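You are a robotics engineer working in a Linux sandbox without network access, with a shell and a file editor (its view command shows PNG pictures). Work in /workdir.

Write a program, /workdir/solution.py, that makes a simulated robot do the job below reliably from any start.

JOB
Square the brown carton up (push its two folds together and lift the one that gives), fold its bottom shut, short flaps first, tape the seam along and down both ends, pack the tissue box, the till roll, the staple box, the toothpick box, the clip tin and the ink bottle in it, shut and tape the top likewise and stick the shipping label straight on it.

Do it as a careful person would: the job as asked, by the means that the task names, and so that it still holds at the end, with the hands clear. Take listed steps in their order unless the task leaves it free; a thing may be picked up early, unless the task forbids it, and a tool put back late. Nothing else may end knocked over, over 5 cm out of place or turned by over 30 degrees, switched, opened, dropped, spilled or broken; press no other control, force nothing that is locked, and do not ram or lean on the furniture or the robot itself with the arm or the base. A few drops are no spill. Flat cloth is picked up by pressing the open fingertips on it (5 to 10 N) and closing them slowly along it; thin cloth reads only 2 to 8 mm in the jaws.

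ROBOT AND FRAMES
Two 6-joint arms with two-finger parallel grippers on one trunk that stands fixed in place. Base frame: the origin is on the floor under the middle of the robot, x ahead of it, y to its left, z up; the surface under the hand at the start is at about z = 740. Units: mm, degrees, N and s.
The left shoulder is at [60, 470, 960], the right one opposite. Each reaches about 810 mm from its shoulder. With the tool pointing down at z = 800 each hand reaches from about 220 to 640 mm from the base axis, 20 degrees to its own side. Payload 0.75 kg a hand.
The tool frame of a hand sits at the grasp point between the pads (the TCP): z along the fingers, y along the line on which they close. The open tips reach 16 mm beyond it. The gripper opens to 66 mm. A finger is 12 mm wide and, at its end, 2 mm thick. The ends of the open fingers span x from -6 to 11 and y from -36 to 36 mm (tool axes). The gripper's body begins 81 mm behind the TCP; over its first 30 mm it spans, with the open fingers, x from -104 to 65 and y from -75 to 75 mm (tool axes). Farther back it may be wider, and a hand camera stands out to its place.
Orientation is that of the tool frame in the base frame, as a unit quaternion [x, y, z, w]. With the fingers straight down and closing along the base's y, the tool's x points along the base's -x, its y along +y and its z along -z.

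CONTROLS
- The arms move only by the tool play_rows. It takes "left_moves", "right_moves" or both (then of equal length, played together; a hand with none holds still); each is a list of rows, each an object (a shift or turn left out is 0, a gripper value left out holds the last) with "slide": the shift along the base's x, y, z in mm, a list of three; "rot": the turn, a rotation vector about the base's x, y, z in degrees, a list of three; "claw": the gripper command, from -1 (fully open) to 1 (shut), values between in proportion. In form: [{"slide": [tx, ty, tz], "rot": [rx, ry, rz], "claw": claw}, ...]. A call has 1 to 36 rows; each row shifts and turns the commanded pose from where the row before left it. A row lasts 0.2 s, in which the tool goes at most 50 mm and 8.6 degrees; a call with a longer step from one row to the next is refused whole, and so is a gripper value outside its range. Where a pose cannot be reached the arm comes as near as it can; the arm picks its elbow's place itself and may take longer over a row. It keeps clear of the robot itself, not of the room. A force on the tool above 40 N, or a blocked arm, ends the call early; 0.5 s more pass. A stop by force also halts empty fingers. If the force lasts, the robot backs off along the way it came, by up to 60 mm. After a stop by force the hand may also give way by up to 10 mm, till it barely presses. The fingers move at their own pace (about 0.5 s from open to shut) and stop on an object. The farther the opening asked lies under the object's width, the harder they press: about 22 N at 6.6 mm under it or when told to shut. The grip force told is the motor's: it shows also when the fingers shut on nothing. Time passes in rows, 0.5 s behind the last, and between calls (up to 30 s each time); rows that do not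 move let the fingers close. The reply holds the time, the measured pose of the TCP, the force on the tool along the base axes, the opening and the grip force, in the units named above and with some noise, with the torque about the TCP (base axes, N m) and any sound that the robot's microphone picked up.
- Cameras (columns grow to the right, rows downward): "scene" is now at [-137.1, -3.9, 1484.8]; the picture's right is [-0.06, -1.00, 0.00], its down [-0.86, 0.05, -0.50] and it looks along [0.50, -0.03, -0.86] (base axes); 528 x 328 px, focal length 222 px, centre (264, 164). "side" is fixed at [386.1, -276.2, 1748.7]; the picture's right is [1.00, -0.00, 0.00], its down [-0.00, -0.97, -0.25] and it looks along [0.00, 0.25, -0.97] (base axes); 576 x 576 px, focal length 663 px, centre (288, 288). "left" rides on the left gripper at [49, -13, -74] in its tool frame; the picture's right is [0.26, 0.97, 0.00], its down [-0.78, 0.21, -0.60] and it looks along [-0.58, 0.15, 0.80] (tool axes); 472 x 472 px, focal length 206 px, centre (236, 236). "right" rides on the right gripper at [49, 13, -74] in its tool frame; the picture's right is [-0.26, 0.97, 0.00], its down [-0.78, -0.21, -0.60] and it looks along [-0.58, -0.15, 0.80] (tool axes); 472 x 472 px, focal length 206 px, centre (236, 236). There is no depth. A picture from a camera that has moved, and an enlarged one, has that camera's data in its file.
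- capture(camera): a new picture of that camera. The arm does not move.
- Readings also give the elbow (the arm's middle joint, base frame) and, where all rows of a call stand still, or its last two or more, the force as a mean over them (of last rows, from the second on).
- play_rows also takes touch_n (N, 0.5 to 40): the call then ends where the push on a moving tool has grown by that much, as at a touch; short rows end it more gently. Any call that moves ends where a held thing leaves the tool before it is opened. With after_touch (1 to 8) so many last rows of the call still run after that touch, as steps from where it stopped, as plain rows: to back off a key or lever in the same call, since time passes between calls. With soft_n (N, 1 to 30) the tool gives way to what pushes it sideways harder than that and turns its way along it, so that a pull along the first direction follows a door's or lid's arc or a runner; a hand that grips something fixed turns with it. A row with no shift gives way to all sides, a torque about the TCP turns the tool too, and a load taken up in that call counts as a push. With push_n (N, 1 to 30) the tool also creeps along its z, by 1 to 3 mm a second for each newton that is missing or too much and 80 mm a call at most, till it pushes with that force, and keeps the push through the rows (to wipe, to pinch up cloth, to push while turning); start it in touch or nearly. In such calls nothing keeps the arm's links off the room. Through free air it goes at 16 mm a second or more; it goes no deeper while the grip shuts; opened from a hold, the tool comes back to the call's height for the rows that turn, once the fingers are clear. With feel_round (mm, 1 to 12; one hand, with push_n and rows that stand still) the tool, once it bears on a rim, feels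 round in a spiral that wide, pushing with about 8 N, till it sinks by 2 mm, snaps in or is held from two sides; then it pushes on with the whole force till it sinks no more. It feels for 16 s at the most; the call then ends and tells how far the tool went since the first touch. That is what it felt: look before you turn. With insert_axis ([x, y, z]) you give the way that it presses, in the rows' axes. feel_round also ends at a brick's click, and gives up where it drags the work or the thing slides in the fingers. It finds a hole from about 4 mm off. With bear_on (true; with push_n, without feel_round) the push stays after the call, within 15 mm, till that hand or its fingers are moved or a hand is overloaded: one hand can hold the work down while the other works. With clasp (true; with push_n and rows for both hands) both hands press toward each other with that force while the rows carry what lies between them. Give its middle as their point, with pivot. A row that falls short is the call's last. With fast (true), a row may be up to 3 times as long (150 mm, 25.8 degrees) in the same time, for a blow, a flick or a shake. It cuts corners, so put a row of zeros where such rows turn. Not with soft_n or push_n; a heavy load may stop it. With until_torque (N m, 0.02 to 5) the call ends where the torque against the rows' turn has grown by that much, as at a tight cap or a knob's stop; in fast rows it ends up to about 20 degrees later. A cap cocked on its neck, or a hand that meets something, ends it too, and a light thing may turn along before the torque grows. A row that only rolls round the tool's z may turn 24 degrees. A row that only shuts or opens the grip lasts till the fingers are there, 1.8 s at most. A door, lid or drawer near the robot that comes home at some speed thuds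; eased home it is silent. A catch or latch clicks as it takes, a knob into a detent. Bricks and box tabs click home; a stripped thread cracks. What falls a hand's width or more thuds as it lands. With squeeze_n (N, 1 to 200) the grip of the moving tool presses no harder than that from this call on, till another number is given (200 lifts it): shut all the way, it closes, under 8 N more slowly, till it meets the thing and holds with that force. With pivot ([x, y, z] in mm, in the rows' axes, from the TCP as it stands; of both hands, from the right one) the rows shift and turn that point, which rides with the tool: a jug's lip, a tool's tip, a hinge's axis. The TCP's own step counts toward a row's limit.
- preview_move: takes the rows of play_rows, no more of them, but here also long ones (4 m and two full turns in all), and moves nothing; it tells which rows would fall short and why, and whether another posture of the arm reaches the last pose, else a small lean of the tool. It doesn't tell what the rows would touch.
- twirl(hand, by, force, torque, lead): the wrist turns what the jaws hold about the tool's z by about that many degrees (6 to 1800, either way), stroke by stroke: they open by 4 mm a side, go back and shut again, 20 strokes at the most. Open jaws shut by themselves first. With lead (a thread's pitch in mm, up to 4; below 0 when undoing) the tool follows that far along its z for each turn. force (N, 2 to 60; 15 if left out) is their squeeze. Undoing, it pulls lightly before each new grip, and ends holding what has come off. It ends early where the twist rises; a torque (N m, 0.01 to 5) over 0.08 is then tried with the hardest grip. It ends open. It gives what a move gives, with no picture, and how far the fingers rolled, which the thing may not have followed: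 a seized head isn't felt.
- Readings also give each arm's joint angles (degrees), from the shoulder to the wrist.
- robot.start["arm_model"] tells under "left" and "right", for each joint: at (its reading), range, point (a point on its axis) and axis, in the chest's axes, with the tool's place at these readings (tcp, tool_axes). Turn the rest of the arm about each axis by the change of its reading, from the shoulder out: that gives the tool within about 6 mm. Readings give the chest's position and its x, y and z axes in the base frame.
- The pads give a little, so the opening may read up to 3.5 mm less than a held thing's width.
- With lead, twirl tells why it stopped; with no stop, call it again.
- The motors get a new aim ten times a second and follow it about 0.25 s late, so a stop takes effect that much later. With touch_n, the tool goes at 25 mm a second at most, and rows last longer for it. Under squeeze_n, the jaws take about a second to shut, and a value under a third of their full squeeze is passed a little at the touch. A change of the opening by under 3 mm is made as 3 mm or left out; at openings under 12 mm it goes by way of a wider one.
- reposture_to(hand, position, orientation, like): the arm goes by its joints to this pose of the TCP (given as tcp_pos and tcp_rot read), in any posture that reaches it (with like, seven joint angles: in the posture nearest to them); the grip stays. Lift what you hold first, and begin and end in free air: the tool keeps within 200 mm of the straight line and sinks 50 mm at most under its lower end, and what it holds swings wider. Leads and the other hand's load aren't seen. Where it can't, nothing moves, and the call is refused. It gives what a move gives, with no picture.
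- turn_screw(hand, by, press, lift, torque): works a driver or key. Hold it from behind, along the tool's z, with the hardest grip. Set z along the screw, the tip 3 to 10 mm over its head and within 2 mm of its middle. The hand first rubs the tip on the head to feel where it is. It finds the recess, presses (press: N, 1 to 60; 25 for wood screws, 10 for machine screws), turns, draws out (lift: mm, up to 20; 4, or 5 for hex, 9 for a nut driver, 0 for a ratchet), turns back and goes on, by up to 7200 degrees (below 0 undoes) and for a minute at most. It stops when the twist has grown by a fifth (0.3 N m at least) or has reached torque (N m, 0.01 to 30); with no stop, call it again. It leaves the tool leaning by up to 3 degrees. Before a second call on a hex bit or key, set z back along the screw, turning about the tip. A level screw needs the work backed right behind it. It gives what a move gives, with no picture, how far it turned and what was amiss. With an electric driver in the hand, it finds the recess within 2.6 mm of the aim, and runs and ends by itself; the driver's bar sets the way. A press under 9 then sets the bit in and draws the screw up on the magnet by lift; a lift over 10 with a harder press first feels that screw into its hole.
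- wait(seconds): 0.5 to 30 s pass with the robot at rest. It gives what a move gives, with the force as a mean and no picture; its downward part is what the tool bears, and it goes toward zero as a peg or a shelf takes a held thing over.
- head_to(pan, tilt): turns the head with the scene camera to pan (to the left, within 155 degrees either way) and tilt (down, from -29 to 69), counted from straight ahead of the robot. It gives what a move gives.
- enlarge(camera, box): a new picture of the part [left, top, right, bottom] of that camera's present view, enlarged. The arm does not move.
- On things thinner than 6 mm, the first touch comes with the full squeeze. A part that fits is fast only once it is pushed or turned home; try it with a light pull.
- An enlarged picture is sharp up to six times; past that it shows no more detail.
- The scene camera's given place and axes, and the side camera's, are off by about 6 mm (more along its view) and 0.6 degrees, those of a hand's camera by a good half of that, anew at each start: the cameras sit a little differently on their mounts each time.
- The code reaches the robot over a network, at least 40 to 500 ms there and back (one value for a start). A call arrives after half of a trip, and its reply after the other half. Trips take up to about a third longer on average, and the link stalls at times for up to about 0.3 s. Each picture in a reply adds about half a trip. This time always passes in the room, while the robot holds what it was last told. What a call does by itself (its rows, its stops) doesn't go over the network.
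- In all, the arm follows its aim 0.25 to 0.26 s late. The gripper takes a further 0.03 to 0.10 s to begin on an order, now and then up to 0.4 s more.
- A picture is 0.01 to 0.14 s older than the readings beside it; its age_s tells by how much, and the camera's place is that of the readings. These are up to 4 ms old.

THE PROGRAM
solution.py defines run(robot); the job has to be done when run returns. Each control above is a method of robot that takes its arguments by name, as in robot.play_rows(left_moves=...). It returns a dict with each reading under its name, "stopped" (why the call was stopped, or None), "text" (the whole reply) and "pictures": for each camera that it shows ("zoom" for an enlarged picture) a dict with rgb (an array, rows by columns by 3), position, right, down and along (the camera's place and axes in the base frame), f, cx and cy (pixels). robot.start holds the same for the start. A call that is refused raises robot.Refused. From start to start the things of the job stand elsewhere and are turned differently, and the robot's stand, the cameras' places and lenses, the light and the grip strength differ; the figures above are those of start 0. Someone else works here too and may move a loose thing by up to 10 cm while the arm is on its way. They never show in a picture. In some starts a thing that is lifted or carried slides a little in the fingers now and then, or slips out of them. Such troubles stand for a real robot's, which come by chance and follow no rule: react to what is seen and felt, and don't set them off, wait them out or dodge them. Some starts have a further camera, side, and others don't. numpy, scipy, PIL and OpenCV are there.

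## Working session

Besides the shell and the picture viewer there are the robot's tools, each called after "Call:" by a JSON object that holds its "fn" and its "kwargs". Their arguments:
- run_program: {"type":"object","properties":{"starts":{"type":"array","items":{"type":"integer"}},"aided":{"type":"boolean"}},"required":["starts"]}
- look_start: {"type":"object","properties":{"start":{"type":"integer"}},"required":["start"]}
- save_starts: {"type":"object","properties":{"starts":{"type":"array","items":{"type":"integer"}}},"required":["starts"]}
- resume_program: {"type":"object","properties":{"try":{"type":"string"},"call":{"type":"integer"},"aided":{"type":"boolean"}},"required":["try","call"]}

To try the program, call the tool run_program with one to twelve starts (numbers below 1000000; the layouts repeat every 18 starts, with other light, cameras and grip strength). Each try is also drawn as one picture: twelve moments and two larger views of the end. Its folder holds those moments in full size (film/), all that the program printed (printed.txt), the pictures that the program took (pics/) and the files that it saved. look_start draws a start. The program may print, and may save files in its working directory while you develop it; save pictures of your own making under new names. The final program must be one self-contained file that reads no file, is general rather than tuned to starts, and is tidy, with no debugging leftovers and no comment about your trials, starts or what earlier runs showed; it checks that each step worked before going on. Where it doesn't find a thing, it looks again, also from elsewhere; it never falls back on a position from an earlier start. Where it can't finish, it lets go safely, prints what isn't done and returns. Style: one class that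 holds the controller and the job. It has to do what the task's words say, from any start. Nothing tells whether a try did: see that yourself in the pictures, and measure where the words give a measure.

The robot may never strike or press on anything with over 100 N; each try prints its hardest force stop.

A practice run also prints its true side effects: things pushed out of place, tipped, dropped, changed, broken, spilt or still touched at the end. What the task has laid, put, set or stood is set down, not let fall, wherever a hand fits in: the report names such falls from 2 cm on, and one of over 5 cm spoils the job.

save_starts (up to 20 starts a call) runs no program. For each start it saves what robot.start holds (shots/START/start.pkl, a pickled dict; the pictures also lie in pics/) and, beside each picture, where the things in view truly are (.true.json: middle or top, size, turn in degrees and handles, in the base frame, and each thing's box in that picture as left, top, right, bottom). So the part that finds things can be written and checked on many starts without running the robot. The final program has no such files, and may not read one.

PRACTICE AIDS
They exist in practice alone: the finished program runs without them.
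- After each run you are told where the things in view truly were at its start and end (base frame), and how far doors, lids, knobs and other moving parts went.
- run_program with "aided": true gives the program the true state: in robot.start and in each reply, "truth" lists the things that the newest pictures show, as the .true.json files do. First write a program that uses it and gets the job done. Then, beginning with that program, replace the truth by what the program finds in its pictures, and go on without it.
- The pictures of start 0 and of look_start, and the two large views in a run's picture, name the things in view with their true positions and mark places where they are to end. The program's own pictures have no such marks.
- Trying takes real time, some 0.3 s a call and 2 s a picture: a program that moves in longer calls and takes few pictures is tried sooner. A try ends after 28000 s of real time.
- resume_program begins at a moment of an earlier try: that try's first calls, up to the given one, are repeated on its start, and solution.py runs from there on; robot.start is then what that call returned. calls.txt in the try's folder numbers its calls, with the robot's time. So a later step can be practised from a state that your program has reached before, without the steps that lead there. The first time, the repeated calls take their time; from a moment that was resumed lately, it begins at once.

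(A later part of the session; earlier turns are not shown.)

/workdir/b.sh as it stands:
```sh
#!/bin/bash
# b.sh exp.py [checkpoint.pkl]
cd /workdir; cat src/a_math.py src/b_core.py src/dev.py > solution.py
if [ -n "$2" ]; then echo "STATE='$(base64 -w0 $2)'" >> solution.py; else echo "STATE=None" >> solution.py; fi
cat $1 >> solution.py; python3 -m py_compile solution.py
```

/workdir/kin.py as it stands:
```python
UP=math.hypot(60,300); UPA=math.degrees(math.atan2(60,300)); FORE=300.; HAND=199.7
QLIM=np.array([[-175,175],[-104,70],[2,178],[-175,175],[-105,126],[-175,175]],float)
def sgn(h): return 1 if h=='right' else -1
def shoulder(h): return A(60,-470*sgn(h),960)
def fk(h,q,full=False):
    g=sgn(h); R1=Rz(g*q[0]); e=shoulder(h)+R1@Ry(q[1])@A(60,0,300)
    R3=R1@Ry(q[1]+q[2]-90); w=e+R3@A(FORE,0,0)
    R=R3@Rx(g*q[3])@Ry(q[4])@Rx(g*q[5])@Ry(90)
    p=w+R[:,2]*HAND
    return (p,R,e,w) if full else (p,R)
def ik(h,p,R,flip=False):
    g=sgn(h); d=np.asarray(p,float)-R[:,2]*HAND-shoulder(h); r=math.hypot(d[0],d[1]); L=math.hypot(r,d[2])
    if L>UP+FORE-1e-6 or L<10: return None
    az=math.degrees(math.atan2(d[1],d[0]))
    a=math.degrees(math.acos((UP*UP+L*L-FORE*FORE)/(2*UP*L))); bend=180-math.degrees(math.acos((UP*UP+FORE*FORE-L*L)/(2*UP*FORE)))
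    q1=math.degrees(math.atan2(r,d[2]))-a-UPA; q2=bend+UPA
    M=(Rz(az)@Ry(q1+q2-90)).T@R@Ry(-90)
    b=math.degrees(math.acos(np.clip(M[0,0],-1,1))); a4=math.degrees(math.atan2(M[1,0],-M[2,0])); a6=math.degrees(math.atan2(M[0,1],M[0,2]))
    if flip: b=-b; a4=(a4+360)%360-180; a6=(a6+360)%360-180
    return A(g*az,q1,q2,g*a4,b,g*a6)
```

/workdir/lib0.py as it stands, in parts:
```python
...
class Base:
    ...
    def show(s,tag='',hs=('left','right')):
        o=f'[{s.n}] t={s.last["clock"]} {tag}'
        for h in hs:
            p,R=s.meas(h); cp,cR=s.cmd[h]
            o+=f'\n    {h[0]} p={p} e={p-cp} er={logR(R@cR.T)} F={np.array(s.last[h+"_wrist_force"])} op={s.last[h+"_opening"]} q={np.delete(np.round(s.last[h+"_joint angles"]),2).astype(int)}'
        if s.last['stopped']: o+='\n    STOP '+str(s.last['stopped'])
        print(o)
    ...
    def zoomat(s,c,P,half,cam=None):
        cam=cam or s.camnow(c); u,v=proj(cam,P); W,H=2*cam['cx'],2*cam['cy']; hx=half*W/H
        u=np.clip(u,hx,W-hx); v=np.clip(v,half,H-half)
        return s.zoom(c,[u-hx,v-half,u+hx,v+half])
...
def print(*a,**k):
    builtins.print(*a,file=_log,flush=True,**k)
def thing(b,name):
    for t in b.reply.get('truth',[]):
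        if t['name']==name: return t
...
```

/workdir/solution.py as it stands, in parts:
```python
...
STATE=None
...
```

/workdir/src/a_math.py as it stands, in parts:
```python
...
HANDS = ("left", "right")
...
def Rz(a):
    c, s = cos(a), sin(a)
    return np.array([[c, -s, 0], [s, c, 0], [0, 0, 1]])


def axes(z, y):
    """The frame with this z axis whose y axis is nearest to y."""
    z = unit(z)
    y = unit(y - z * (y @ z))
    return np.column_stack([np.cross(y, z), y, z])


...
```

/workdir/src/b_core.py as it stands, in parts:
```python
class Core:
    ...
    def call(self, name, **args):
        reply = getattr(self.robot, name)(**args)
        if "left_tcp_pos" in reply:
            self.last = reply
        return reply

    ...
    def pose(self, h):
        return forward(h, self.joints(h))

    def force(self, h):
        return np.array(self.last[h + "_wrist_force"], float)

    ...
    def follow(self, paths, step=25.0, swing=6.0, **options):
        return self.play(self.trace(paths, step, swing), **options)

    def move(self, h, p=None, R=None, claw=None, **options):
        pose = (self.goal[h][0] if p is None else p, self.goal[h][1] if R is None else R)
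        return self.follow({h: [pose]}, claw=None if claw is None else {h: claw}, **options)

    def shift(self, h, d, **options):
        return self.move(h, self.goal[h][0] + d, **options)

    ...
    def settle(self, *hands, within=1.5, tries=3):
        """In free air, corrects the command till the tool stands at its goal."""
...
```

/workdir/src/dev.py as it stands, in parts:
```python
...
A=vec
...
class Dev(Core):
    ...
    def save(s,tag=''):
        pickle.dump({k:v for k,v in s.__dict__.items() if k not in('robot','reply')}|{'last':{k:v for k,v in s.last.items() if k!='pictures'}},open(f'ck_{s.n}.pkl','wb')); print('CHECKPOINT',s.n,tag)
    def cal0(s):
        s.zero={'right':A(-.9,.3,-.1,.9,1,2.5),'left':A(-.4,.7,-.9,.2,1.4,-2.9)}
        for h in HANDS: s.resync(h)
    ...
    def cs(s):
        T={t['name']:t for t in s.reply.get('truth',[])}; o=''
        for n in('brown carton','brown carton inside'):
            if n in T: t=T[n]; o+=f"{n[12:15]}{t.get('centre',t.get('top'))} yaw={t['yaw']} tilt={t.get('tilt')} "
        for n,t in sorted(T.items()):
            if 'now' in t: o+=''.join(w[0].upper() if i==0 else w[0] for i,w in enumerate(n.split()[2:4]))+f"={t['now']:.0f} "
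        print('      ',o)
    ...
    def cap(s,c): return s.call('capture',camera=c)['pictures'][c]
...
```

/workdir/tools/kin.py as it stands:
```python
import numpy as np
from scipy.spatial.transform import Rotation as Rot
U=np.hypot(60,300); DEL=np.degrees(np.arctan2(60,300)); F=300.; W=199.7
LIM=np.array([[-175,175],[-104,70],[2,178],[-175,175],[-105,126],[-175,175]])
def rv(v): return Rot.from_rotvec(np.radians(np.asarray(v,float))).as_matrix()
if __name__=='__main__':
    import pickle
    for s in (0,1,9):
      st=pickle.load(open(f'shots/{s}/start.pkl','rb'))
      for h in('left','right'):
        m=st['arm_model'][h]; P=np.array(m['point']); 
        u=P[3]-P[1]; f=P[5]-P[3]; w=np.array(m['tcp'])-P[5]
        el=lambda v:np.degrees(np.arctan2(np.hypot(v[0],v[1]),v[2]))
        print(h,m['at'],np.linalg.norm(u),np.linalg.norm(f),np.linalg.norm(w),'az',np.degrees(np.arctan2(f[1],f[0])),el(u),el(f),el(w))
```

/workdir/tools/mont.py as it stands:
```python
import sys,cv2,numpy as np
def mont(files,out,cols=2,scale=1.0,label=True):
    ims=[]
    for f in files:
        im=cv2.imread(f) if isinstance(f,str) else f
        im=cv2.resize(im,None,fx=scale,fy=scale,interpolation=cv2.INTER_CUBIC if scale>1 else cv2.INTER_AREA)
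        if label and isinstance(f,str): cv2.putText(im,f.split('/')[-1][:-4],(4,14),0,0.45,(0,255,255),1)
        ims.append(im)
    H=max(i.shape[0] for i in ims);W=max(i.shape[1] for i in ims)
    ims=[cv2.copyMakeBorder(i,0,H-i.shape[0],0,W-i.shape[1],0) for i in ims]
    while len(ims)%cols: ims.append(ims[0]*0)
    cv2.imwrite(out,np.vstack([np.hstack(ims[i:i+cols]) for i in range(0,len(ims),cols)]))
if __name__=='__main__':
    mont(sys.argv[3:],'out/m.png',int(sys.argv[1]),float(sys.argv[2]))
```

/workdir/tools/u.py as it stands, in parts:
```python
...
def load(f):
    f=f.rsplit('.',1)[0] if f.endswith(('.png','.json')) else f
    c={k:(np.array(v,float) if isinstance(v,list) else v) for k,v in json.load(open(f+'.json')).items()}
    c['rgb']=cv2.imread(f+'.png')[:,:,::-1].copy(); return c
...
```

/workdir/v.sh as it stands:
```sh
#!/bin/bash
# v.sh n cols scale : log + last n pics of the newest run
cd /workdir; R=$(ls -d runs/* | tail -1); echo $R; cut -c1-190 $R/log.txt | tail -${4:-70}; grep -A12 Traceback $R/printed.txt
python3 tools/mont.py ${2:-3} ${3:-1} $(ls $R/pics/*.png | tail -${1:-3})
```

View /workdir/start0/pics/000_side.png

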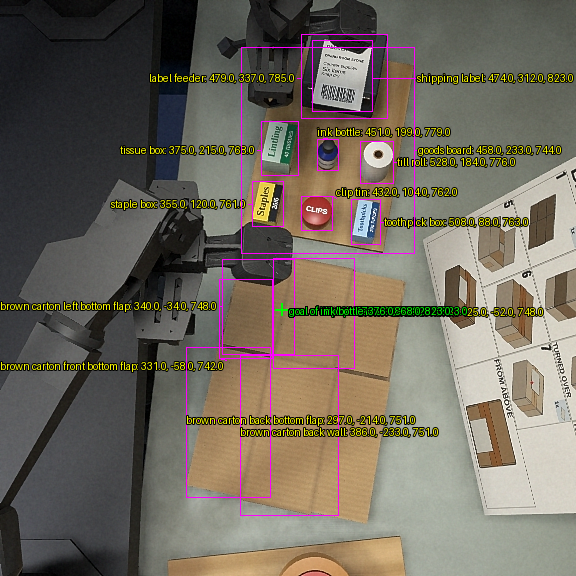

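```bash
cd /workdir && ls runs && cat runs/012_start0/log.txt | cut -c1-220; python3 -c "
import json
d=json.load(open('shots/0/pics/000_side.true.json'))
for t in (d if isinstance(d,list) else d.get('things',d)):
    if 'carton' in t['name']: print({k:v for k,v in t.items() if k!='box'})
"; ls shots/0/pics; cat tools/u.py; cat tools/cal1.py
```

```text
003_start0
004_start0
005_start0
006_start0
007_start0
008_start0
008_start3
009_start0
010_start0
011_start0
012_start0
[5]  | l e=[-2.3  0.9 -1.1] r=0.3 F=[ 2 -2 -5] op=66 | r e=[0.8 0.3 0.4] r=0.4 F=[ 6  2 -5] op=66
[6]  | l e=[1.3 0.5 6.2] r=0.7 F=[-9 11  3] op=66 | r e=[1.2 0.9 0.6] r=0.4 F=[-5 -3  3] op=66
       [420.0, -77.0, 742.0] yaw=-102.0 tilt=0  in[376.0, -68.0, 823.0] yaw=-102.0 tilt=None Bt=0 Bw=178 Lb=0 Lt=0 Lw=2 
[7]  | l e=[ 1.3 -0.6  6.6] r=0.7 F=[-9 12  3] op=66 | r e=[1.8 0.1 0.7] r=0.6 F=[-6 -6  2] op=66
       [421.0, -71.0, 742.0] yaw=-102.0 tilt=0  in[377.0, -62.0, 824.0] yaw=-102.0 tilt=None Bt=0 Bw=178 Lb=0 Lt=0 Lw=2 
CHECKPOINT 7 
[8] F=5 | l e=[-0.4 -0.7  4.2] r=0.8 F=[4 5 5] op=66 | r e=[1.4 0.5 0.7] r=0.3 F=[ -6 -10   0] op=66
       [421.0, -71.0, 742.0] yaw=-102.0 tilt=0  in[377.0, -61.0, 824.0] yaw=-102.0 tilt=None Bt=0 Bw=178 Lb=0 Lt=0 Lw=2 
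[9] F=10 | l e=[-0.1 -0.9  4.3] r=1.0 F=[-9 26  6] op=66 | r e=[2.  0.3 1. ] r=0.4 F=[ -9 -17   3] op=66
       [421.0, -71.0, 742.0] yaw=-102.0 tilt=0  in[377.0, -61.0, 824.0] yaw=-102.0 tilt=None Bt=0 Bw=178 Lb=0 Lt=0 Lw=2 
[10] F=15 | l e=[-0.1 -1.2  4.5] r=1.6 F=[ 6 19  5] op=66 | r e=[2.3 0.4 1.6] r=0.5 F=[-10 -23   4] op=66
       [421.0, -71.0, 742.0] yaw=-102.0 tilt=0  in[377.0, -61.0, 824.0] yaw=-102.0 tilt=None Bt=0 Bw=178 Lb=0 Lt=0 Lw=2 
   STOP stopped in row 2 (left hand): the arm was blocked (hand on something outside); the commanded pose is now the measured one
[11] F=20 | l e=[0. 0. 0.] r=0.0 F=[-9  8  2] op=66 | r e=[0. 0. 0.] r=0.0 F=[2 0 0] op=66
       [420.0, -71.0, 742.0] yaw=-102.0 tilt=0  in[377.0, -62.0, 824.0] yaw=-102.0 tilt=None Bt=0 Bw=178 Lb=0 Lt=0 Lw=2 
       [421.0, -71.0, 742.0] yaw=-102.0 tilt=0  in[377.0, -62.0, 824.0] yaw=-102.0 tilt=None Bw=178 Lb=0 Lt=0 Lw=2 Rb=-0 
CHECKPOINT 15 
{'name': 'brown carton', 'centre': [420.0, -77.0, 742.0], 'size': [210.0, 101.0, 4.0], 'yaw': -102.0, 'tilt': 0, 'foot_top_z': [740.0, 743.0]}
{'name': 'brown carton inside', 'top': [376.0, -68.0, 823.0], 'size': [198.0, 148.0], 'yaw': -102.0}
{'name': 'brown carton left bottom flap', 'centre': [340.0, -34.0, 748.0], 'handles': [[303.0, -52.0, 749.0]], 'moves': 'turns', 'axis': [-0.21, -0.98, 0.03], 'pivot': [380.0, -43.0, 748.0], 'now': 0.0, 'shut_open': [90.0, 0.0]}
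{'name': 'brown carton front bottom flap', 'centre': [331.0, -58.0, 742.0], 'handles': [[306.0, -18.0, 742.0]], 'moves': 'turns', 'axis': [0.21, 0.98, 0.0], 'pivot': [370.0, -66.0, 742.0], 'now': 0.0, 'shut_open': [90.0, 0.0]}
{'name': 'brown carton back bottom flap', 'centre': [297.0, -214.0, 751.0], 'handles': [[258.0, -241.0, 751.0]], 'moves': 'turns', 'axis': [-0.21, -0.98, 0.0], 'pivot': [337.0, -223.0, 751.0], 'now': 0.0, 'shut_open': [90.0, 0.0]}
{'name': 'brown carton left wall', 'centre': [425.0, -52.0, 748.0], 'moves': 'turns', 'axis': [-0.98, 0.21, 0.0], 'pivot': [408.0, -131.0, 749.0], 'now': 2.0, 'shut_open': [90.0, 0.0]}
{'name': 'brown carton back wall', 'centre': [386.0, -233.0, 751.0], 'moves': 'turns', 'axis': [-0.98, 0.21, 0.0], 'pivot': [364.0, -336.0, 749.0], 'now': 178.0, 'shut_open': [90.0, 0.0]}
000_left.json
000_left.png
000_left.true.json
000_right.json
000_right.png
000_right.true.json
000_scene.json
000_scene.png
000_scene.true.json
000_side.json
000_side.png
000_side.true.json
import numpy as np,cv2,json,glob,sys,pickle,os
np.set_printoptions(precision=1,suppress=True,linewidth=200)
from scipy.spatial.transform import Rotation as Rot
A=lambda *v: np.array(v,float)
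def rv(v): return Rot.from_rotvec(np.radians(np.asarray(v,float))).as_matrix()
def Rz(a): return rv([0,0,a])
def Ry(a): return rv([0,a,0])
def Rx(a): return rv([a,0,0])
def load(f):
    f=f.rsplit('.',1)[0] if f.endswith(('.png','.json')) else f
    c={k:(np.array(v,float) if isinstance(v,list) else v) for k,v in json.load(open(f+'.json')).items()}
    c['rgb']=cv2.imread(f+'.png')[:,:,::-1].copy(); return c
def proj(c,P):
    d=np.asarray(P,float)-c['position']; z=d@np.asarray(c['along'])
    return np.stack([c['cx']+c['f']*(d@np.asarray(c['right']))/z,c['cy']+c['f']*(d@np.asarray(c['down']))/z],-1)
def ray(c,uv):
    uv=np.asarray(uv,float)
    return np.asarray(c['along'])+((uv[...,:1]-c['cx'])*np.asarray(c['right'])+(uv[...,1:]-c['cy'])*np.asarray(c['down']))/c['f']
def onz(c,uv,z):
    d=ray(c,uv); return np.asarray(c['position'])+d*((z-c['position'][2])/d[...,2:])
def rect(c,O,ex,ey,xr,yr,k=3,grid=10):
    xs=np.arange(xr[0],xr[1],1/k); ys=np.arange(yr[1],yr[0],-1/k)
    X,Y=np.meshgrid(xs,ys); P=O+X[...,None]*ex+Y[...,None]*ey
    uv=proj(c,P).astype(np.float32)-0.5
    im=cv2.remap(c['rgb'],uv[...,0],uv[...,1],cv2.INTER_CUBIC)[:,:,::-1].copy()
    if grid:
        for x in range(int(np.ceil(xr[0]/grid))*grid,int(xr[1]),grid):
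            for y in range(int(np.ceil(yr[0]/grid))*grid,int(yr[1]),grid):
                cv2.circle(im,(int((x-xr[0])*k),int((yr[1]-y)*k)),1,(255,255,0) if (x%50 or y%50) else (0,0,255),-1)
            if x%50==0: cv2.putText(im,str(x),(int((x-xr[0])*k)-8,12),0,.4,(0,255,255),1)
        for y in range(int(np.ceil(yr[0]/50))*50,int(yr[1]),50): cv2.putText(im,str(y),(0,int((yr[1]-y)*k)+4),0,.4,(0,255,255),1)
    return im
import sys; sys.path.insert(0,'tools')
from u import *
from mont import mont
from scipy.optimize import least_squares
from scipy.ndimage import map_coordinates, gaussian_filter1d
import math
unit=lambda v:np.asarray(v,float)/np.linalg.norm(v)
exec(open('kin.py').read())
logR=lambda R:np.degrees(Rot.from_matrix(R).as_rotvec())
T=3.5
def panels(ang=2,fl=np.zeros(8)):
    # returns list of (R, centre, half)
    c,s=math.cos(math.radians(ang)),math.sin(math.radians(ang))
    H=[A(-105,0,T),A(105,0,T),A(105+160*c,0,T+160*s),A(-105+160*c,0,T+160*s)]
    out=[]
    for i in range(4):
        a,b=H[i],H[(i+1)%4]; e=unit(b-a); n=np.cross(e,A(0,1,0)); L=np.linalg.norm(b-a); hv=50.5 if i%2==0 else 47
        R=np.column_stack([e,A(0,1,0),n]); m=(a+b)/2
        out.append((R,m-n*T/2,A(L/2,hv,T/2)))
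        for k,sg in enumerate((-1,1)):
            Rf=R@Rx(sg*fl[i+4*k]); out.append((Rf,m+A(0,sg*hv,0)+Rf@A(0,sg*40,-T/2),A(L/2-3,40,T/2)))
    return out
def hits(bx,o,d):
    tmin=np.full(len(d),np.inf)
    for R,c,h in bx:
        oo=(o-c)@R; dd=d@R; dd=np.where(abs(dd)<1e-9,1e-9,dd)
        t1=(-h-oo)/dd; t2=(h-oo)/dd; lo=np.minimum(t1,t2).max(1); hi=np.maximum(t1,t2).min(1)
        tmin=np.where((lo<hi)&(lo>0),np.minimum(tmin,lo),tmin)
    return tmin
def edges(bx,step=8):
    P=[];D=[]
    for R,c,h in bx:
        for ax in range(3):
            if h[ax]<5: continue
            o=[i for i in range(3) if i!=ax]; n=max(2,int(2*h[ax]/step))
            for s1 in(-1,1):
                for s2 in(-1,1):
                    L=np.zeros((n,3)); L[:,ax]=np.linspace(-h[ax]+3,h[ax]-3,n); L[:,o[0]]=s1*h[o[0]]; L[:,o[1]]=s2*h[o[1]]
                    P.append(c+L@R.T); D.append(np.tile(R[:,ax],(n,1)))
    return np.vstack(P),np.vstack(D)
def sil(bx,c):
    P,D=edges(bx); uv=proj(c,P); t=proj(c,P+D)-uv; t/=np.linalg.norm(t,axis=1)[:,None]; n=np.c_[-t[:,1],t[:,0]]
    a=np.isfinite(hits(bx,c['position'],ray(c,uv+.15*n))); b=np.isfinite(hits(bx,c['position'],ray(c,uv-.15*n)))
    a2=np.isfinite(hits(bx,c['position'],ray(c,uv+8*n))); b2=np.isfinite(hits(bx,c['position'],ray(c,uv-8*n)))
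    k=(a!=b)&(a2!=b2); n=np.where(a[:,None],-n,n)
    H,W=c['rgb'].shape[:2]; k&=(uv[:,0]>4)&(uv[:,0]<W-4)&(uv[:,1]>4)&(uv[:,1]<H-4)&((P-c['position'])@c['along']>20)
    return P[k],n[k]
def moved(c,x):
    R=rv(x[3:6]); d=dict(c); d['position']=c['position']+x[:3]
    for k in('right','down','along'): d[k]=R@c[k]
    return d
def fit(c,bx,rads=(22,14,8,5,3,3)):
    f=cv2.GaussianBlur(c['rgb'].astype(np.float32),(0,0),.6); S=(f[...,0]-f[...,2])/(f.sum(2)+25); V=f.mean(2)
    x=np.zeros(6)
    for rad in rads:
        cc=moved(c,x); P,n=sil(bx,cc); uv=proj(cc,P); ts=np.arange(-rad-3,rad+3.1,.5)
        pts=uv[:,None]+ts[None,:,None]*n[:,None]-.5
        pr=map_coordinates(S,[pts[...,1],pts[...,0]],order=1,mode='nearest'); pv=map_coordinates(V,[pts[...,1],pts[...,0]],order=1,mode='nearest')
        g=-gaussian_filter1d(pr,1.5,axis=1,order=1); g[:,:6]=0; g[:,-6:]=0; j=g.argmax(1); ii=np.arange(len(j)); j=j.clip(6,len(ts)-7)
        ok=(pr[ii,j-6]-pr[ii,j+6]>.08)&(pv[ii,j+6]>35)&(pr[ii,j+6]<.07)
        sub=(g[ii,j-1]-g[ii,j+1])/(2*(g[ii,j-1]-2*g[ii,j]+g[ii,j+1])-1e-12)
        Q=uv+n*(ts[j]+.5*sub.clip(-1,1))[:,None]
        res=lambda x:np.r_[((proj(moved(c,x),P[ok])-Q[ok])*n[ok]).sum(1),x[:3]/40,x[3:]/8]
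        x=least_squares(res,x,loss='cauchy',f_scale=max(.5,rad/8)).x
    r=res(x)[:-6]
    return x,Q[ok],proj(moved(c,x),P),np.median(abs(r)),(abs(r)<1).sum()
if __name__=='__main__':
  ims=[]
  for run in sys.argv[1:]:
    O,yaw,data=pickle.load(open(run+'/cal.pkl','rb')); C=Rz(yaw)
    bx=[(C@R,O+C@c,h) for R,c,h in panels()]; out=[]
    for d in data:
        c=d[2]; x,Q,U,med,ni=fit(c,bx)
        im=c['rgb'][:,:,::-1].copy()
        for q in U: cv2.circle(im,(int(q[0]),int(q[1])),1,(0,255,0),-1)
        ims.append(im)
        if d[0]=='scene': print('scene',x,round(med,2),ni); continue
        p,R=d[3]; dR=rv(x[3:]); pt=c['position']+x[:3]+dR@(p-c['position']); q=np.delete(d[1],2)
        qt=ik(d[0],pt,dR@R)
        print(d[0][0],q.round().astype(int),'dtcp',pt-p,'drot',x[3:],'tool',R.T@x[3:],'dq',None if qt is None else qt-q,round(med,2),ni)
        out.append((d[0],q,p,R,pt,dR@R,med,ni,d[4],d[5],d[6]))
    pickle.dump(out,open(run+'/fit.pkl','wb'))
  mont(ims[1:25:2],'out/m.png',4,.7)
```

```bash
cd /workdir && cat > e.py <<'EOF'
def run(robot):
    b=Dev(robot,STATE)
    t=b.thing('brown carton'); O=A(*t['centre'][:2],740); C=Rz(t['yaw']); u,v=C[:,0],C[:,1]
    def raw(l,r,**k):
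        rep=b.call('play_rows',left_moves=l,right_moves=r,**k)
        print([x for x in rep['text'].split('\n') if ':' not in x[:25] or 'note' in x[:25]][:3])
        print(' L',C.T@(b.pose('left')[0]-O),' R',C.T@(b.pose('right')[0]-O),C.T@b.force('left'),C.T@b.force('right')); b.cs()
    mid=lambda:((b.pose('left')[0]-b.pose('right')[0])/2).tolist()
    for F in (15,22,30):
        raw([{}]*6,[{}]*6,clasp=True,push_n=F,pivot=mid())
    piv=(b.pose('left')[0]-b.pose('right')[0]-Z*16).tolist()
    for k in range(3):
        rows=[{'rot':(-v*0.5).tolist()}]*6
        raw(rows,rows,clasp=True,push_n=30,pivot=piv)
        if b.last['stopped']: break
    b.zoomat('scene',O+u*80,150); b.cs(); b.cap('right'); b.cap('left')
EOF
./b.sh e.py runs/012_start0/ck_7.pkl
```

```text
(no output)
```

Call:
{"fn": "resume_program", "kwargs": {"try": "runs/012_start0", "call": 7, "aided": true}}

```text
start 0: the program ran to its end; ended at 23 s after 10 calls; force stops 1, the hardest at 40 N; side effects: tc carton left is still touched; tc carton back is still touched; picture: runs/013_start0/film.png
truly, at the start (base frame, mm): brown carton middle [420.0, -77.0, 742.0], turned -102.0 degrees; tissue box middle [375.0, 215.0, 768.0], turned 78.0 degrees; brown carton inside top [376.0, -68.0, 823.0], turned -102.0 degrees; till roll middle [528.0, 184.0, 776.0], turned -12.0 degrees; staple box middle [355.0, 120.0, 761.0], turned 78.0 degrees; toothpick box middle [508.0, 88.0, 763.0], turned 78.0 degrees; clip tin middle [432.0, 104.0, 762.0], turned -12.0 degrees; ink bottle middle [451.0, 199.0, 779.0], turned -12.0 degrees; shipping label middle [474.0, 312.0, 823.0], turned -12.0 degrees; goods board middle [458.0, 233.0, 744.0], turned -12.0 degrees; label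 feeder middle [479.0, 337.0, 785.0], turned -12.0 degrees; brown carton left bottom flap middle [340.0, -34.0, 748.0], turned to 0.0 degrees (shut 90.0, open 0.0); brown carton front bottom flap middle [331.0, -58.0, 742.0], turned to 0.0 degrees (shut 90.0, open 0.0); brown carton back bottom flap middle [297.0, -214.0, 751.0], turned to 0.0 degrees (shut 90.0, open 0.0); brown carton left wall middle [425.0, -52.0, 748.0], turned to 2.0 degrees (shut 90.0, open 0.0); brown carton back wall middle [386.0, -233.0, 751.0], turned to 178.0 degrees (shut 90.0, open 0.0)
truly, at the end (base frame, mm): brown carton middle [468.0, -64.0, 750.0], turned -108.0 degrees; tissue box middle [375.0, 215.0, 768.0], turned 78.0 degrees; brown carton inside top [429.0, -49.0, 834.0], turned -108.0 degrees; till roll middle [528.0, 184.0, 776.0], turned -12.0 degrees; staple box middle [355.0, 120.0, 761.0], turned 78.0 degrees; toothpick box middle [508.0, 88.0, 763.0], turned 78.0 degrees; clip tin middle [432.0, 104.0, 762.0], turned -12.0 degrees; ink bottle middle [451.0, 199.0, 779.0], turned -12.0 degrees; shipping label middle [474.0, 312.0, 823.0], turned -12.0 degrees; brown carton right wall middle [411.0, -240.0, 758.0], turned to 2.0 degrees (shut 90.0, open 0.0); brown carton left wall middle [476.0, -40.0, 757.0], turned to 2.0 degrees (shut 90.0, open 0.0); brown carton back wall middle [419.0, -215.0, 764.0], turned to 178.0 degrees (shut 90.0, open 0.0); brown carton right top flap middle [494.0, -267.0, 755.0], turned to -0.0 degrees (shut 90.0, open 0.0); brown carton right bottom flap middle [328.0, -212.0, 761.0], turned to -0.0 degrees (shut 90.0, open 0.0); brown carton left bottom flap middle [393.0, -12.0, 760.0], turned to 0.0 degrees (shut 90.0, open 0.0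); brown carton left top flap middle [559.0, -67.0, 754.0], turned to 0.0 degrees (shut 90.0, open 0.0)
truly, parts that move: brown carton left bottom flap turns from 90 (shut) to 0 (open) degrees: 0 at the start, 0 to 0 on the way, 0 at the end; brown carton front bottom flap turns from 90 (shut) to 0 (open) degrees: 0 at the start, 0 to 0 on the way, 0 at the end; brown carton back bottom flap turns from 90 (shut) to 0 (open) degrees: 0 at the start, 0 to 0 on the way, 0 at the end; brown carton left wall turns from 90 (shut) to 0 (open) degrees: 2 at the start, 2 to 2 on the way, 2 at the end; brown carton back wall turns from 90 (shut) to 0 (open) degrees: 178 at the start, 178 to 178 on the way, 178 at the end; brown carton left top flap turns from 90 (shut) to 0 (open) degrees: 0 at the start, 0 to 0 on the way, 0 at the end; brown carton back top flap turns from 90 (shut) to 0 (open) degrees: 0 at the start, 0 to 0 on the way, 0 at the end; brown carton right bottom flap turns from 90 (shut) to 0 (open) degrees: -0 at the start, -0 to -0 on the way, -0 at the end
```

```bash
cd /workdir && ./v.sh 3 3 1
```

```text
runs/013_start0
["left joints allow a turn about the tool's z of: [120.0, -220.0]", "right joints allow a turn about the tool's z of: [230.0, -120.0]"]
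 L [-112.7   13.4   19.6]  R [268.4   6.3  19.5] [-20.4 -16.5   8. ] [19.  -8.1 10.8]
       [431.0, -70.0, 742.0] yaw=-103.0 tilt=0  in[387.0, -60.0, 824.0] yaw=-103.0 tilt=None Bt=0 Bw=178 Lb=0 Lt=0 Lw=2 
["left joints allow a turn about the tool's z of: [120.0, -220.0]", "right joints allow a turn about the tool's z of: [220.0, -120.0]"]
 L [-117.3   26.8   19.9]  R [265.3  10.5  19.4] [-28.5 -19.   12. ] [29.4 -9.2 16.4]
       [442.0, -70.0, 743.0] yaw=-105.0 tilt=0  in[398.0, -59.0, 824.0] yaw=-105.0 tilt=None Bt=0 Bw=178 Lb=0 Lt=0 Lw=2 
   STOP stopped in row 4 (right hand): the force on the tool passed its limit at 40 N (the readings are from after the stop); the commanded pose is now the measured one
["left joints allow a turn about the tool's z of: [120.0, -220.0]", "right joints allow a turn about the tool's z of: [220.0, -120.0]", 'stopped in row 4 (right hand): the force on the tool 
 L [-119.4   35.3   20.5]  R [264.1  12.8  18.2] [ 9.  14.8  1.4] [-0.1  1.9  3.9]
       [449.0, -70.0, 743.0] yaw=-106.0 tilt=1  in[406.0, -59.0, 825.0] yaw=-106.0 tilt=None Bt=0 Bw=178 Lb=0 Lt=0 Lw=2 
['left hand out of reach, approached as far as the arm can: row 5 (row 5: joint 2 at its end (1 is at the shoulder); short by 0.0 mm and 0.0 degrees)', "left joints allow a turn about the to
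 L [-127.5   51.5   26.6]  R [256.9  17.8  31. ] [-25.  -23.5   4.6] [17.2 -5.9  2.3]
       [463.0, -67.0, 749.0] yaw=-108.0 tilt=2  in[423.0, -54.0, 833.0] yaw=-108.0 tilt=None Bb=0 Bt=0 Bw=178 Lb=0 Lt=0 Lw=2 
['left hand out of reach, approached as far as the arm can: row 1 (row 1: joint 2 at its end (1 is at the shoulder); short by 0.0 mm and 0.0 degrees)', "left joints allow a turn about the to
 L [-130.    53.6   26.1]  R [253.8  19.4  35.5] [-17.8 -11.8   3.8] [16.9 -3.4  4.5]
       [466.0, -66.0, 750.0] yaw=-108.0 tilt=2  in[427.0, -51.0, 834.0] yaw=-108.0 tilt=None Bb=0 Bt=0 Bw=178 Lb=0 Lt=0 Lw=2 
['left hand out of reach, approached as far as the arm can: row 1 (row 1: joint 2 at its end (1 is at the shoulder); short by 0.0 mm and 0.0 degrees)', "left joints allow a turn about the to
 L [-132.3   55.9   26.7]  R [251.1  19.1  37.3] [-15.2  -2.5   5.3] [20.8 -5.6  1.7]
       [468.0, -64.0, 751.0] yaw=-108.0 tilt=2  in[429.0, -49.0, 834.0] yaw=-108.0 tilt=None Bb=0 Bt=0 Bw=178 Lb=0 Lt=0 Lw=2 
       [468.0, -64.0, 751.0] yaw=-108.0 tilt=2  in[429.0, -49.0, 834.0] yaw=-108.0 tilt=None Bt=0 Bw=178 Lb=0 Lt=0 Lw=2 Rb=-0 
```

View /workdir/out/m.png

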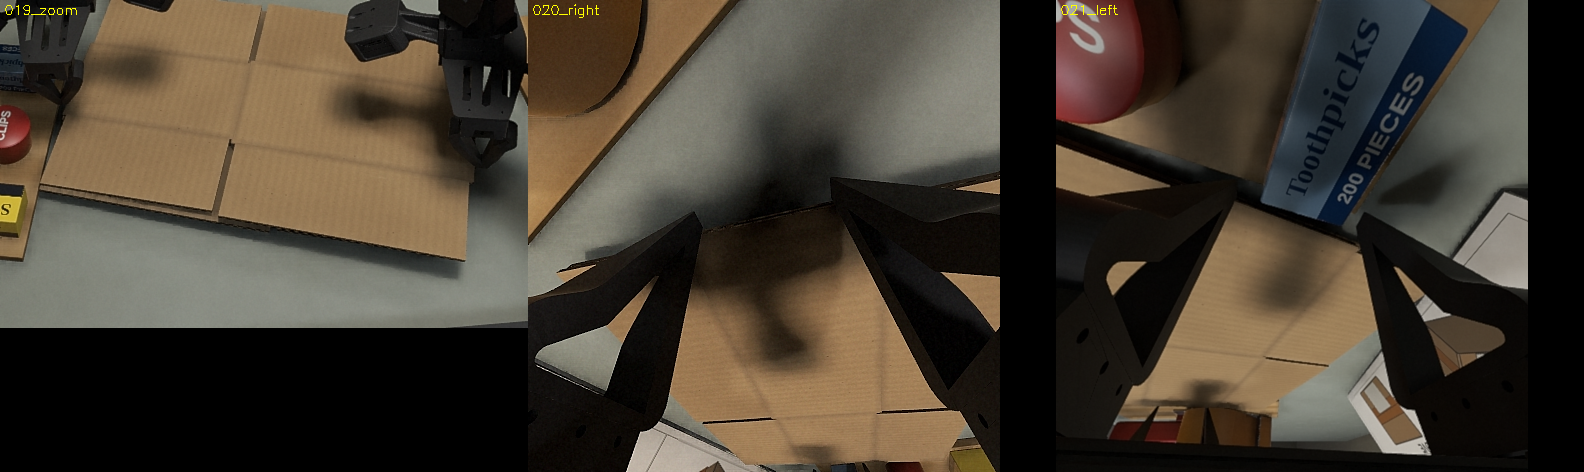

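```bash
cd /workdir && ls runs/013_start0 runs/013_start0/film; ls runs/*/pics | head -80; cat tools/mont.py; ls out
```

```text
runs/013_start0:
calls.txt
film
film.png
log.txt
pics
printed.txt
solution.py

runs/013_start0/film:
00_0s.png
01_0s.png
02_6s.png
03_6s.png
04_11s.png
05_11s.png
06_17s.png
07_17s.png
08_21s.png
09_21s.png
10_23s.png
11_23s.png
runs/010_start0/pics:
033_scene.json
033_scene.png
034_zoom.json
034_zoom.png
035_right.json
035_right.png
036_left.json
036_left.png

runs/011_start0/pics:
000_left.json
000_left.png
000_right.json
000_right.png
000_scene.json
000_scene.png
000_side.json
000_side.png

runs/012_start0/pics:
000_left.json
000_left.png
000_right.json
000_right.png
000_scene.json
000_scene.png
000_side.json
000_side.png
015_scene.json
015_scene.png
016_zoom.json
016_zoom.png
017_right.json
017_right.png
018_left.json
018_left.png

runs/013_start0/pics:
018_scene.json
018_scene.png
019_zoom.json
019_zoom.png
020_right.json
020_right.png
021_left.json
021_left.png
import sys,cv2,numpy as np
def mont(files,out,cols=2,scale=1.0,label=True):
    ims=[]
    for f in files:
        im=cv2.imread(f) if isinstance(f,str) else f
        im=cv2.resize(im,None,fx=scale,fy=scale,interpolation=cv2.INTER_CUBIC if scale>1 else cv2.INTER_AREA)
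        if label and isinstance(f,str): cv2.putText(im,f.split('/')[-1][:-4],(4,14),0,0.45,(0,255,255),1)
        ims.append(im)
    H=max(i.shape[0] for i in ims);W=max(i.shape[1] for i in ims)
    ims=[cv2.copyMakeBorder(i,0,H-i.shape[0],0,W-i.shape[1],0) for i in ims]
    while len(ims)%cols: ims.append(ims[0]*0)
    cv2.imwrite(out,np.vstack([np.hstack(ims[i:i+cols]) for i in range(0,len(ims),cols)]))
if __name__=='__main__':
    mont(sys.argv[3:],'out/m.png',int(sys.argv[1]),float(sys.argv[2]))
m.png
m2.png
ov.png
```

```bash
cd /workdir && cat > e.py <<'EOF'
def run(robot):
    b=Dev(robot); b.cal0()
    t=b.thing('brown carton'); O=A(*t['centre'][:2],740); C=Rz(t['yaw']); u,v=C[:,0],C[:,1]
    W=lambda a,c,z: O+C@A(a,c,z)
    RL=axes(-Z+.25*u,v); RR=axes(-Z-.35*u,-v)
    pt=A(-6,0,16); b.point={h:pt for h in HANDS}
    tip=lambda R,p:(p-R@pt,R)
    at=lambda h:C.T@(b.pose(h)[0]+b.pose(h)[1]@pt-O)
    b.call('head_to',pan=-5,tilt=50)
    b.follow({'left':[tip(RL,W(-112,0,160)),tip(RL,W(-112,0,14))],'right':[tip(RR,W(274,0,160)),tip(RR,W(274,0,14))]},step=40,swing=7.5,claw={'left':0.3,'right':0.3}); b.settle(*HANDS); b.show()
    b.follow({'left':[tip(RL,W(-112,0,-2))],'right':[tip(RR,W(274,0,-1))]},step=5); b.show(); print(at('left'),at('right'))
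    z0=at('right')[2]-12*.33
    b.zoomat('left',b.pose('left')[0]+RL@pt,40); b.zoomat('right',b.pose('right')[0]+RR@pt,40)
    b.save()
    for z in (7,8.5,10,11.5):
        b.push={h:np.zeros(3) for h in HANDS}
        b.follow({'left':[tip(RL,W(-112,0,-2))],'right':[tip(RR,W(270,0,z0+z))]}); b.settle('right',within=.7)
        b.move('right',*tip(RR,W(256,0,z0+z)),step=5); b.show(f'z={z}'); print(at('left'),at('right')-Z*z0)
        for F in (7,14):
            b.push={'left':u*F-Z*3,'right':-u*F}
            b.follow({h:[b.goal[h]] for h in HANDS},hold=1)
        b.show(f'F={F}'); b.cs(); print(at('left'),at('right')-Z*z0)
        b.shift('right',Z*20-u*3,step=4); b.show(); b.cs(); print(at('left'),at('right')-Z*z0)
        if b.thing('brown carton left wall')['now']>3: break
        b.shift('right',-Z*20+u*3,step=7)
    b.zoomat('scene',O+u*80,150); b.cs(); b.cap('right'); b.cap('left'); b.save()
EOF
./b.sh e.py
```

```text
(no output)
```

Call:
{"fn": "run_program", "kwargs": {"starts": [0], "aided": true}}

```text
start 0: the program ran to its end; ended at 46 s after 38 calls; force stops 0; side effects: tc carton is still touched; tc carton right is still touched; tc carton back is still touched; tc carton left is still touched; picture: runs/014_start0/film.png
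truly, at the start (base frame, mm): brown carton middle [420.0, -77.0, 742.0], turned -102.0 degrees; tissue box middle [375.0, 215.0, 768.0], turned 78.0 degrees; brown carton inside top [376.0, -68.0, 823.0], turned -102.0 degrees; till roll middle [528.0, 184.0, 776.0], turned -12.0 degrees; staple box middle [355.0, 120.0, 761.0], turned 78.0 degrees; toothpick box middle [508.0, 88.0, 763.0], turned 78.0 degrees; clip tin middle [432.0, 104.0, 762.0], turned -12.0 degrees; ink bottle middle [451.0, 199.0, 779.0], turned -12.0 degrees; shipping label middle [474.0, 312.0, 823.0], turned -12.0 degrees; goods board middle [458.0, 233.0, 744.0], turned -12.0 degrees; label feeder middle [479.0, 337.0, 785.0], turned -12.0 degrees; brown carton left bottom flap middle [340.0, -34.0, 748.0], turned to 0.0 degrees (shut 90.0, open 0.0); brown carton front bottom flap middle [331.0, -58.0, 742.0], turned to 0.0 degrees (shut 90.0, open 0.0); brown carton back bottom flap middle [297.0, -214.0, 751.0], turned to 0.0 degrees (shut 90.0, open 0.0); brown carton left wall middle [425.0, -52.0, 748.0], turned to 2.0 degrees (shut 90.0, open 0.0); brown carton back wall middle [386.0, -233.0, 751.0], turned to 178.0 degrees (shut 90.0, open 0.0)
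truly, at the end (base frame, mm): brown carton middle [419.0, -71.0, 742.0], turned -102.0 degrees; tissue box middle [375.0, 215.0, 768.0], turned 78.0 degrees; brown carton inside top [376.0, -62.0, 823.0], turned -102.0 degrees; till roll middle [528.0, 184.0, 776.0], turned -12.0 degrees; staple box middle [355.0, 120.0, 761.0], turned 78.0 degrees; toothpick box middle [508.0, 88.0, 763.0], turned 78.0 degrees; clip tin middle [432.0, 104.0, 762.0], turned -12.0 degrees; ink bottle middle [451.0, 199.0, 779.0], turned -12.0 degrees; shipping label middle [474.0, 312.0, 823.0], turned -12.0 degrees; brown carton left wall middle [425.0, -45.0, 760.0], turned to 10.2 degrees (shut 90.0, open 0.0); brown carton right wall middle [381.0, -251.0, 756.0], turned to 10.2 degrees (shut 90.0, open 0.0); brown carton back wall middle [386.0, -225.0, 774.0], turned to 169.8 degrees (shut 90.0, open 0.0); brown carton right top flap middle [466.0, -269.0, 756.0], turned to -0.0 degrees (shut 90.0, open 0.0); brown carton left top flap middle [510.0, -63.0, 760.0], turned to 0.0 degrees (shut 90.0, open 0.0); brown carton left bottom flap middle [339.0, -27.0, 760.0], turned to 0.0 degrees (shut 90.0, open 0.0); red tape gun middle [381.0, -464.0, 777.0], turned 5.0 degrees
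truly, parts that move: brown carton left bottom flap turns from 90 (shut) to 0 (open) degrees: 0 at the start, 0 to 0 on the way, 0 at the end; brown carton front bottom flap turns from 90 (shut) to 0 (open) degrees: 0 at the start, 0 to 0 on the way, 0 at the end; brown carton back bottom flap turns from 90 (shut) to 0 (open) degrees: 0 at the start, 0 to 0 on the way, 0 at the end; brown carton left wall turns from 90 (shut) to 0 (open) degrees: 2 at the start, 2 to 10.2 on the way, 10.2 at the end; brown carton back wall turns from 90 (shut) to 0 (open) degrees: 178 at the start, 169.8 to 178 on the way, 169.8 at the end; brown carton left top flap turns from 90 (shut) to 0 (open) degrees: 0 at the start, 0 to 0 on the way, 0 at the end; brown carton front top flap turns from 90 (shut) to 0 (open) degrees: 0 at the start, 0 to 0 on the way, 0 at the end; brown carton back top flap turns from 90 (shut) to 0 (open) degrees: 0 at the start, 0 to 0 on the way, 0 at the end
```

```bash
cd /workdir && ./v.sh 6 3 1
```

```text
runs/014_start0
[5]  | l e=[-0.4  1.6 -1.1] r=0.6 F=[ 2 -2 -4] op=23 | r e=[-1.1  0.4 -0.4] r=0.8 F=[-1 -2 -6] op=23
[6]  | l e=[ 1.3 -2.   6.9] r=0.8 F=[-4  5  4] op=23 | r e=[0.6 1.4 4.2] r=0.6 F=[-11  -6  23] op=23
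[-110.2    1.8    5. ] [272.5   0.2   3.2]
CHECKPOINT 8 
[13] z=7 | l e=[ 1.3 -2.   6.9] r=0.8 F=[-4  5  4] op=23 | r e=[-0.7 -2.1 -2.1] r=0.5 F=[-5 -3  2] op=23
[-110.2    1.8    5. ] [258.2  -0.2   4.8]
[15] F=14 | l e=[ 0.6 -4.   5.1] r=1.7 F=[10 14  7] op=23 | r e=[ 0.3 -1.  -1.9] r=1.0 F=[ -7 -20   5] op=23
       [421.0, -71.0, 742.0] yaw=-102.0 tilt=0  in[377.0, -61.0, 824.0] yaw=-102.0 tilt=None Bw=178 Lb=0 Lt=0 Lw=2 Rw=2 
[-107.9    1.6    3.4] [257.    0.6   5.1]
[16]  | l e=[ 0.  -3.8  4.7] r=1.7 F=[ 9 13  7] op=23 | r e=[-0.9 -3.1 -2.5] r=1.8 F=[ -5 -20  -7] op=23
       [421.0, -70.0, 747.0] yaw=-102.0 tilt=3  in[378.0, -57.0, 829.0] yaw=-102.0 tilt=None Bw=178 Lb=0 Lt=0 Lw=2 Rw=2 
[-107.9    1.     2.9] [256.2  -0.2  24.5]
[22] z=8.5 | l e=[ -8.8 -11.2   4.6] r=1.5 F=[ 8 -3  3] op=23 | r e=[  3.3 -11.8  -0.3] r=1.1 F=[ -7 -13   3] op=23
[-98.9  -6.3   2.8] [266.9   5.9   8.1]
[24] F=14 | l e=[-2.  -4.1  4.2] r=1.7 F=[ 9 13  6] op=23 | r e=[ 2.3 -1.9  1.3] r=0.9 F=[ -8 -22   2] op=23
       [420.0, -71.0, 743.0] yaw=-101.0 tilt=1  in[377.0, -61.0, 825.0] yaw=-101.0 tilt=None Bw=178 Lb=0 Lt=0 Lw=2 Rw=2 
[-107.2   -1.1    2.5] [257.4   2.8   9.8]
[25]  | l e=[-1.3 -3.5  4.2] r=1.8 F=[ 1 21  5] op=23 | r e=[ 2.8 -3.7  0.9] r=1.2 F=[ -6 -22  -6] op=23
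       [421.0, -70.0, 749.0] yaw=-101.0 tilt=4  in[378.0, -56.0, 830.0] yaw=-101.0 tilt=None Bw=178 Lb=0 Lt=0 Lw=2 Rw=2 
[-108.    -0.4    2.5] [256.    3.8  29.5]
[31] z=10 | l e=[-5.  -7.2  6.3] r=1.0 F=[-6 10  2] op=23 | r e=[ 4.4 -7.3 -0.6] r=0.8 F=[-6 -7  2] op=23
[-103.8   -3.4    4.5] [262.3   6.1   9.4]
[33] F=14 | l e=[-3.5 -4.5  4.7] r=1.2 F=[-6 25  5] op=23 | r e=[ 5.3 -3.7  0.4] r=1.2 F=[ -7 -21   3] op=23
       [418.0, -72.0, 742.0] yaw=-102.0 tilt=0  in[375.0, -62.0, 823.0] yaw=-102.0 tilt=None Bw=178 Lb=0 Lt=0 Lw=2 Rw=2 
[-106.6   -2.5    2.9] [258.5   6.3  10.4]
[34]  | l e=[-2.9 -4.1  4.8] r=1.3 F=[-4 25  6] op=23 | r e=[ 7.  -4.1  1.9] r=1.7 F=[ -2 -21  -5] op=23
       [419.0, -71.0, 742.0] yaw=-102.0 tilt=0  in[376.0, -62.0, 823.0] yaw=-102.0 tilt=None Bw=170 Lb=0 Lt=0 Lw=10 Rw=10 
[-107.1   -2.     3. ] [255.4   8.1  32. ]
       [419.0, -71.0, 742.0] yaw=-102.0 tilt=0  in[376.0, -62.0, 823.0] yaw=-102.0 tilt=None Bw=170 Lb=0 Lt=0 Lw=10 Rb=-0 
CHECKPOINT 38 
```

```bash
cd /workdir
cat > e.py <<'EOF'
def run(robot):
    b=Dev(robot,STATE)
    t=b.thing('brown carton'); O=A(*t['centre'][:2],740); C=Rz(t['yaw']); u,v=C[:,0],C[:,1]
    W=lambda a,c,z: O+C@A(a,c,z)
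    RL=axes(-Z+.25*u,v); RR=axes(-Z+.05*u,-v)
    pt=A(-6,0,16); b.point={h:pt for h in HANDS}
    tip=lambda R,p:(p-R@pt,R)
    at=lambda h:C.T@(b.pose(h)[0]+b.pose(h)[1]@pt-O)
    b.move('right',*tip(RR,W(274,0,6))); b.settle('right',within=.7)
    b.move('right',*tip(RR,W(258,0,5)),step=5); b.show(); print(at('left'),at('right'))
    for F in (6,9,12,15,18):
        b.push={'left':u*F-Z*3,'right':-u*F}
        b.follow({h:[b.goal[h]] for h in HANDS},hold=1)
        b.show(f'F={F}'); b.cs(); print(at('left'),at('right'))
        b.shift('right',Z*7-u*.5,step=4); b.show(); b.cs(); print(at('left'),at('right'))
        if b.thing('brown carton left wall')['now']>3: break
    b.zoomat('scene',O+u*80,150); b.cs(); b.save()
EOF
./b.sh e.py runs/014_start0/ck_8.pkl; python3 tools/mont.py 3 1 $(ls runs/014_start0/pics/*.png | tail -6); cp out/m.png out/m2.png
```

```text
(no output)
```

Call:
{"fn": "resume_program", "kwargs": {"try": "runs/014_start0", "call": 8, "aided": true}}

```text
start 0: the program ran to its end; ended at 29 s after 15 calls; force stops 0; side effects: none; picture: runs/015_start0/film.png
truly, at the start (base frame, mm): brown carton middle [420.0, -77.0, 742.0], turned -102.0 degrees; tissue box middle [375.0, 215.0, 768.0], turned 78.0 degrees; brown carton inside top [376.0, -68.0, 823.0], turned -102.0 degrees; till roll middle [528.0, 184.0, 776.0], turned -12.0 degrees; staple box middle [355.0, 120.0, 761.0], turned 78.0 degrees; toothpick box middle [508.0, 88.0, 763.0], turned 78.0 degrees; clip tin middle [432.0, 104.0, 762.0], turned -12.0 degrees; ink bottle middle [451.0, 199.0, 779.0], turned -12.0 degrees; shipping label middle [474.0, 312.0, 823.0], turned -12.0 degrees; goods board middle [458.0, 233.0, 744.0], turned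 -12.0 degrees; label feeder middle [479.0, 337.0, 785.0], turned -12.0 degrees; brown carton left bottom flap middle [340.0, -34.0, 748.0], turned to 0.0 degrees (shut 90.0, open 0.0); brown carton front bottom flap middle [331.0, -58.0, 742.0], turned to 0.0 degrees (shut 90.0, open 0.0); brown carton back bottom flap middle [297.0, -214.0, 751.0], turned to 0.0 degrees (shut 90.0, open 0.0); brown carton left wall middle [425.0, -52.0, 748.0], turned to 2.0 degrees (shut 90.0, open 0.0); brown carton back wall middle [386.0, -233.0, 751.0], turned to 178.0 degrees (shut 90.0, open 0.0)
truly, at the end (base frame, mm): brown carton middle [420.0, -70.0, 742.0], turned -102.0 degrees; tissue box middle [375.0, 215.0, 768.0], turned 78.0 degrees; brown carton inside top [376.0, -60.0, 824.0], turned -102.0 degrees; till roll middle [528.0, 184.0, 776.0], turned -12.0 degrees; staple box middle [355.0, 120.0, 761.0], turned 78.0 degrees; toothpick box middle [508.0, 88.0, 763.0], turned 78.0 degrees; clip tin middle [432.0, 104.0, 762.0], turned -12.0 degrees; ink bottle middle [451.0, 199.0, 779.0], turned -12.0 degrees; shipping label middle [474.0, 312.0, 823.0], turned -12.0 degrees; brown carton left wall middle [425.0, -45.0, 748.0], turned to 2.0 degrees (shut 90.0, open 0.0); brown carton right wall middle [381.0, -251.0, 745.0], turned to 2.0 degrees (shut 90.0, open 0.0); brown carton back wall middle [386.0, -226.0, 751.0], turned to 178.0 degrees (shut 90.0, open 0.0); brown carton left top flap middle [511.0, -63.0, 748.0], turned to 0.0 degrees (shut 90.0, open 0.0); brown carton left bottom flap middle [340.0, -27.0, 748.0], turned to 0.0 degrees (shut 90.0, open 0.0); brown carton right top flap middle [466.0, -269.0, 744.0], turned to -0.1 degrees (shut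 90.0, open 0.0); brown carton right bottom flap middle [295.0, -232.0, 744.0], turned to -0.1 degrees (shut 90.0, open 0.0)
truly, parts that move: brown carton left bottom flap turns from 90 (shut) to 0 (open) degrees: 0 at the start, 0 to 0 on the way, 0 at the end; brown carton front bottom flap turns from 90 (shut) to 0 (open) degrees: 0 at the start, 0 to 0 on the way, 0 at the end; brown carton back bottom flap turns from 90 (shut) to 0 (open) degrees: 0 at the start, 0 to 0 on the way, 0 at the end; brown carton left wall turns from 90 (shut) to 0 (open) degrees: 2 at the start, 2 to 2 on the way, 2 at the end; brown carton back wall turns from 90 (shut) to 0 (open) degrees: 178 at the start, 178 to 178 on the way, 178 at the end; brown carton left top flap turns from 90 (shut) to 0 (open) degrees: 0 at the start, 0 to 0 on the way, 0 at the end; brown carton front top flap turns from 90 (shut) to 0 (open) degrees: 0 at the start, 0 to 0 on the way, -0 at the end; brown carton back top flap turns from 90 (shut) to 0 (open) degrees: 0 at the start, 0 to 0.1 on the way, 0.1 at the end
```

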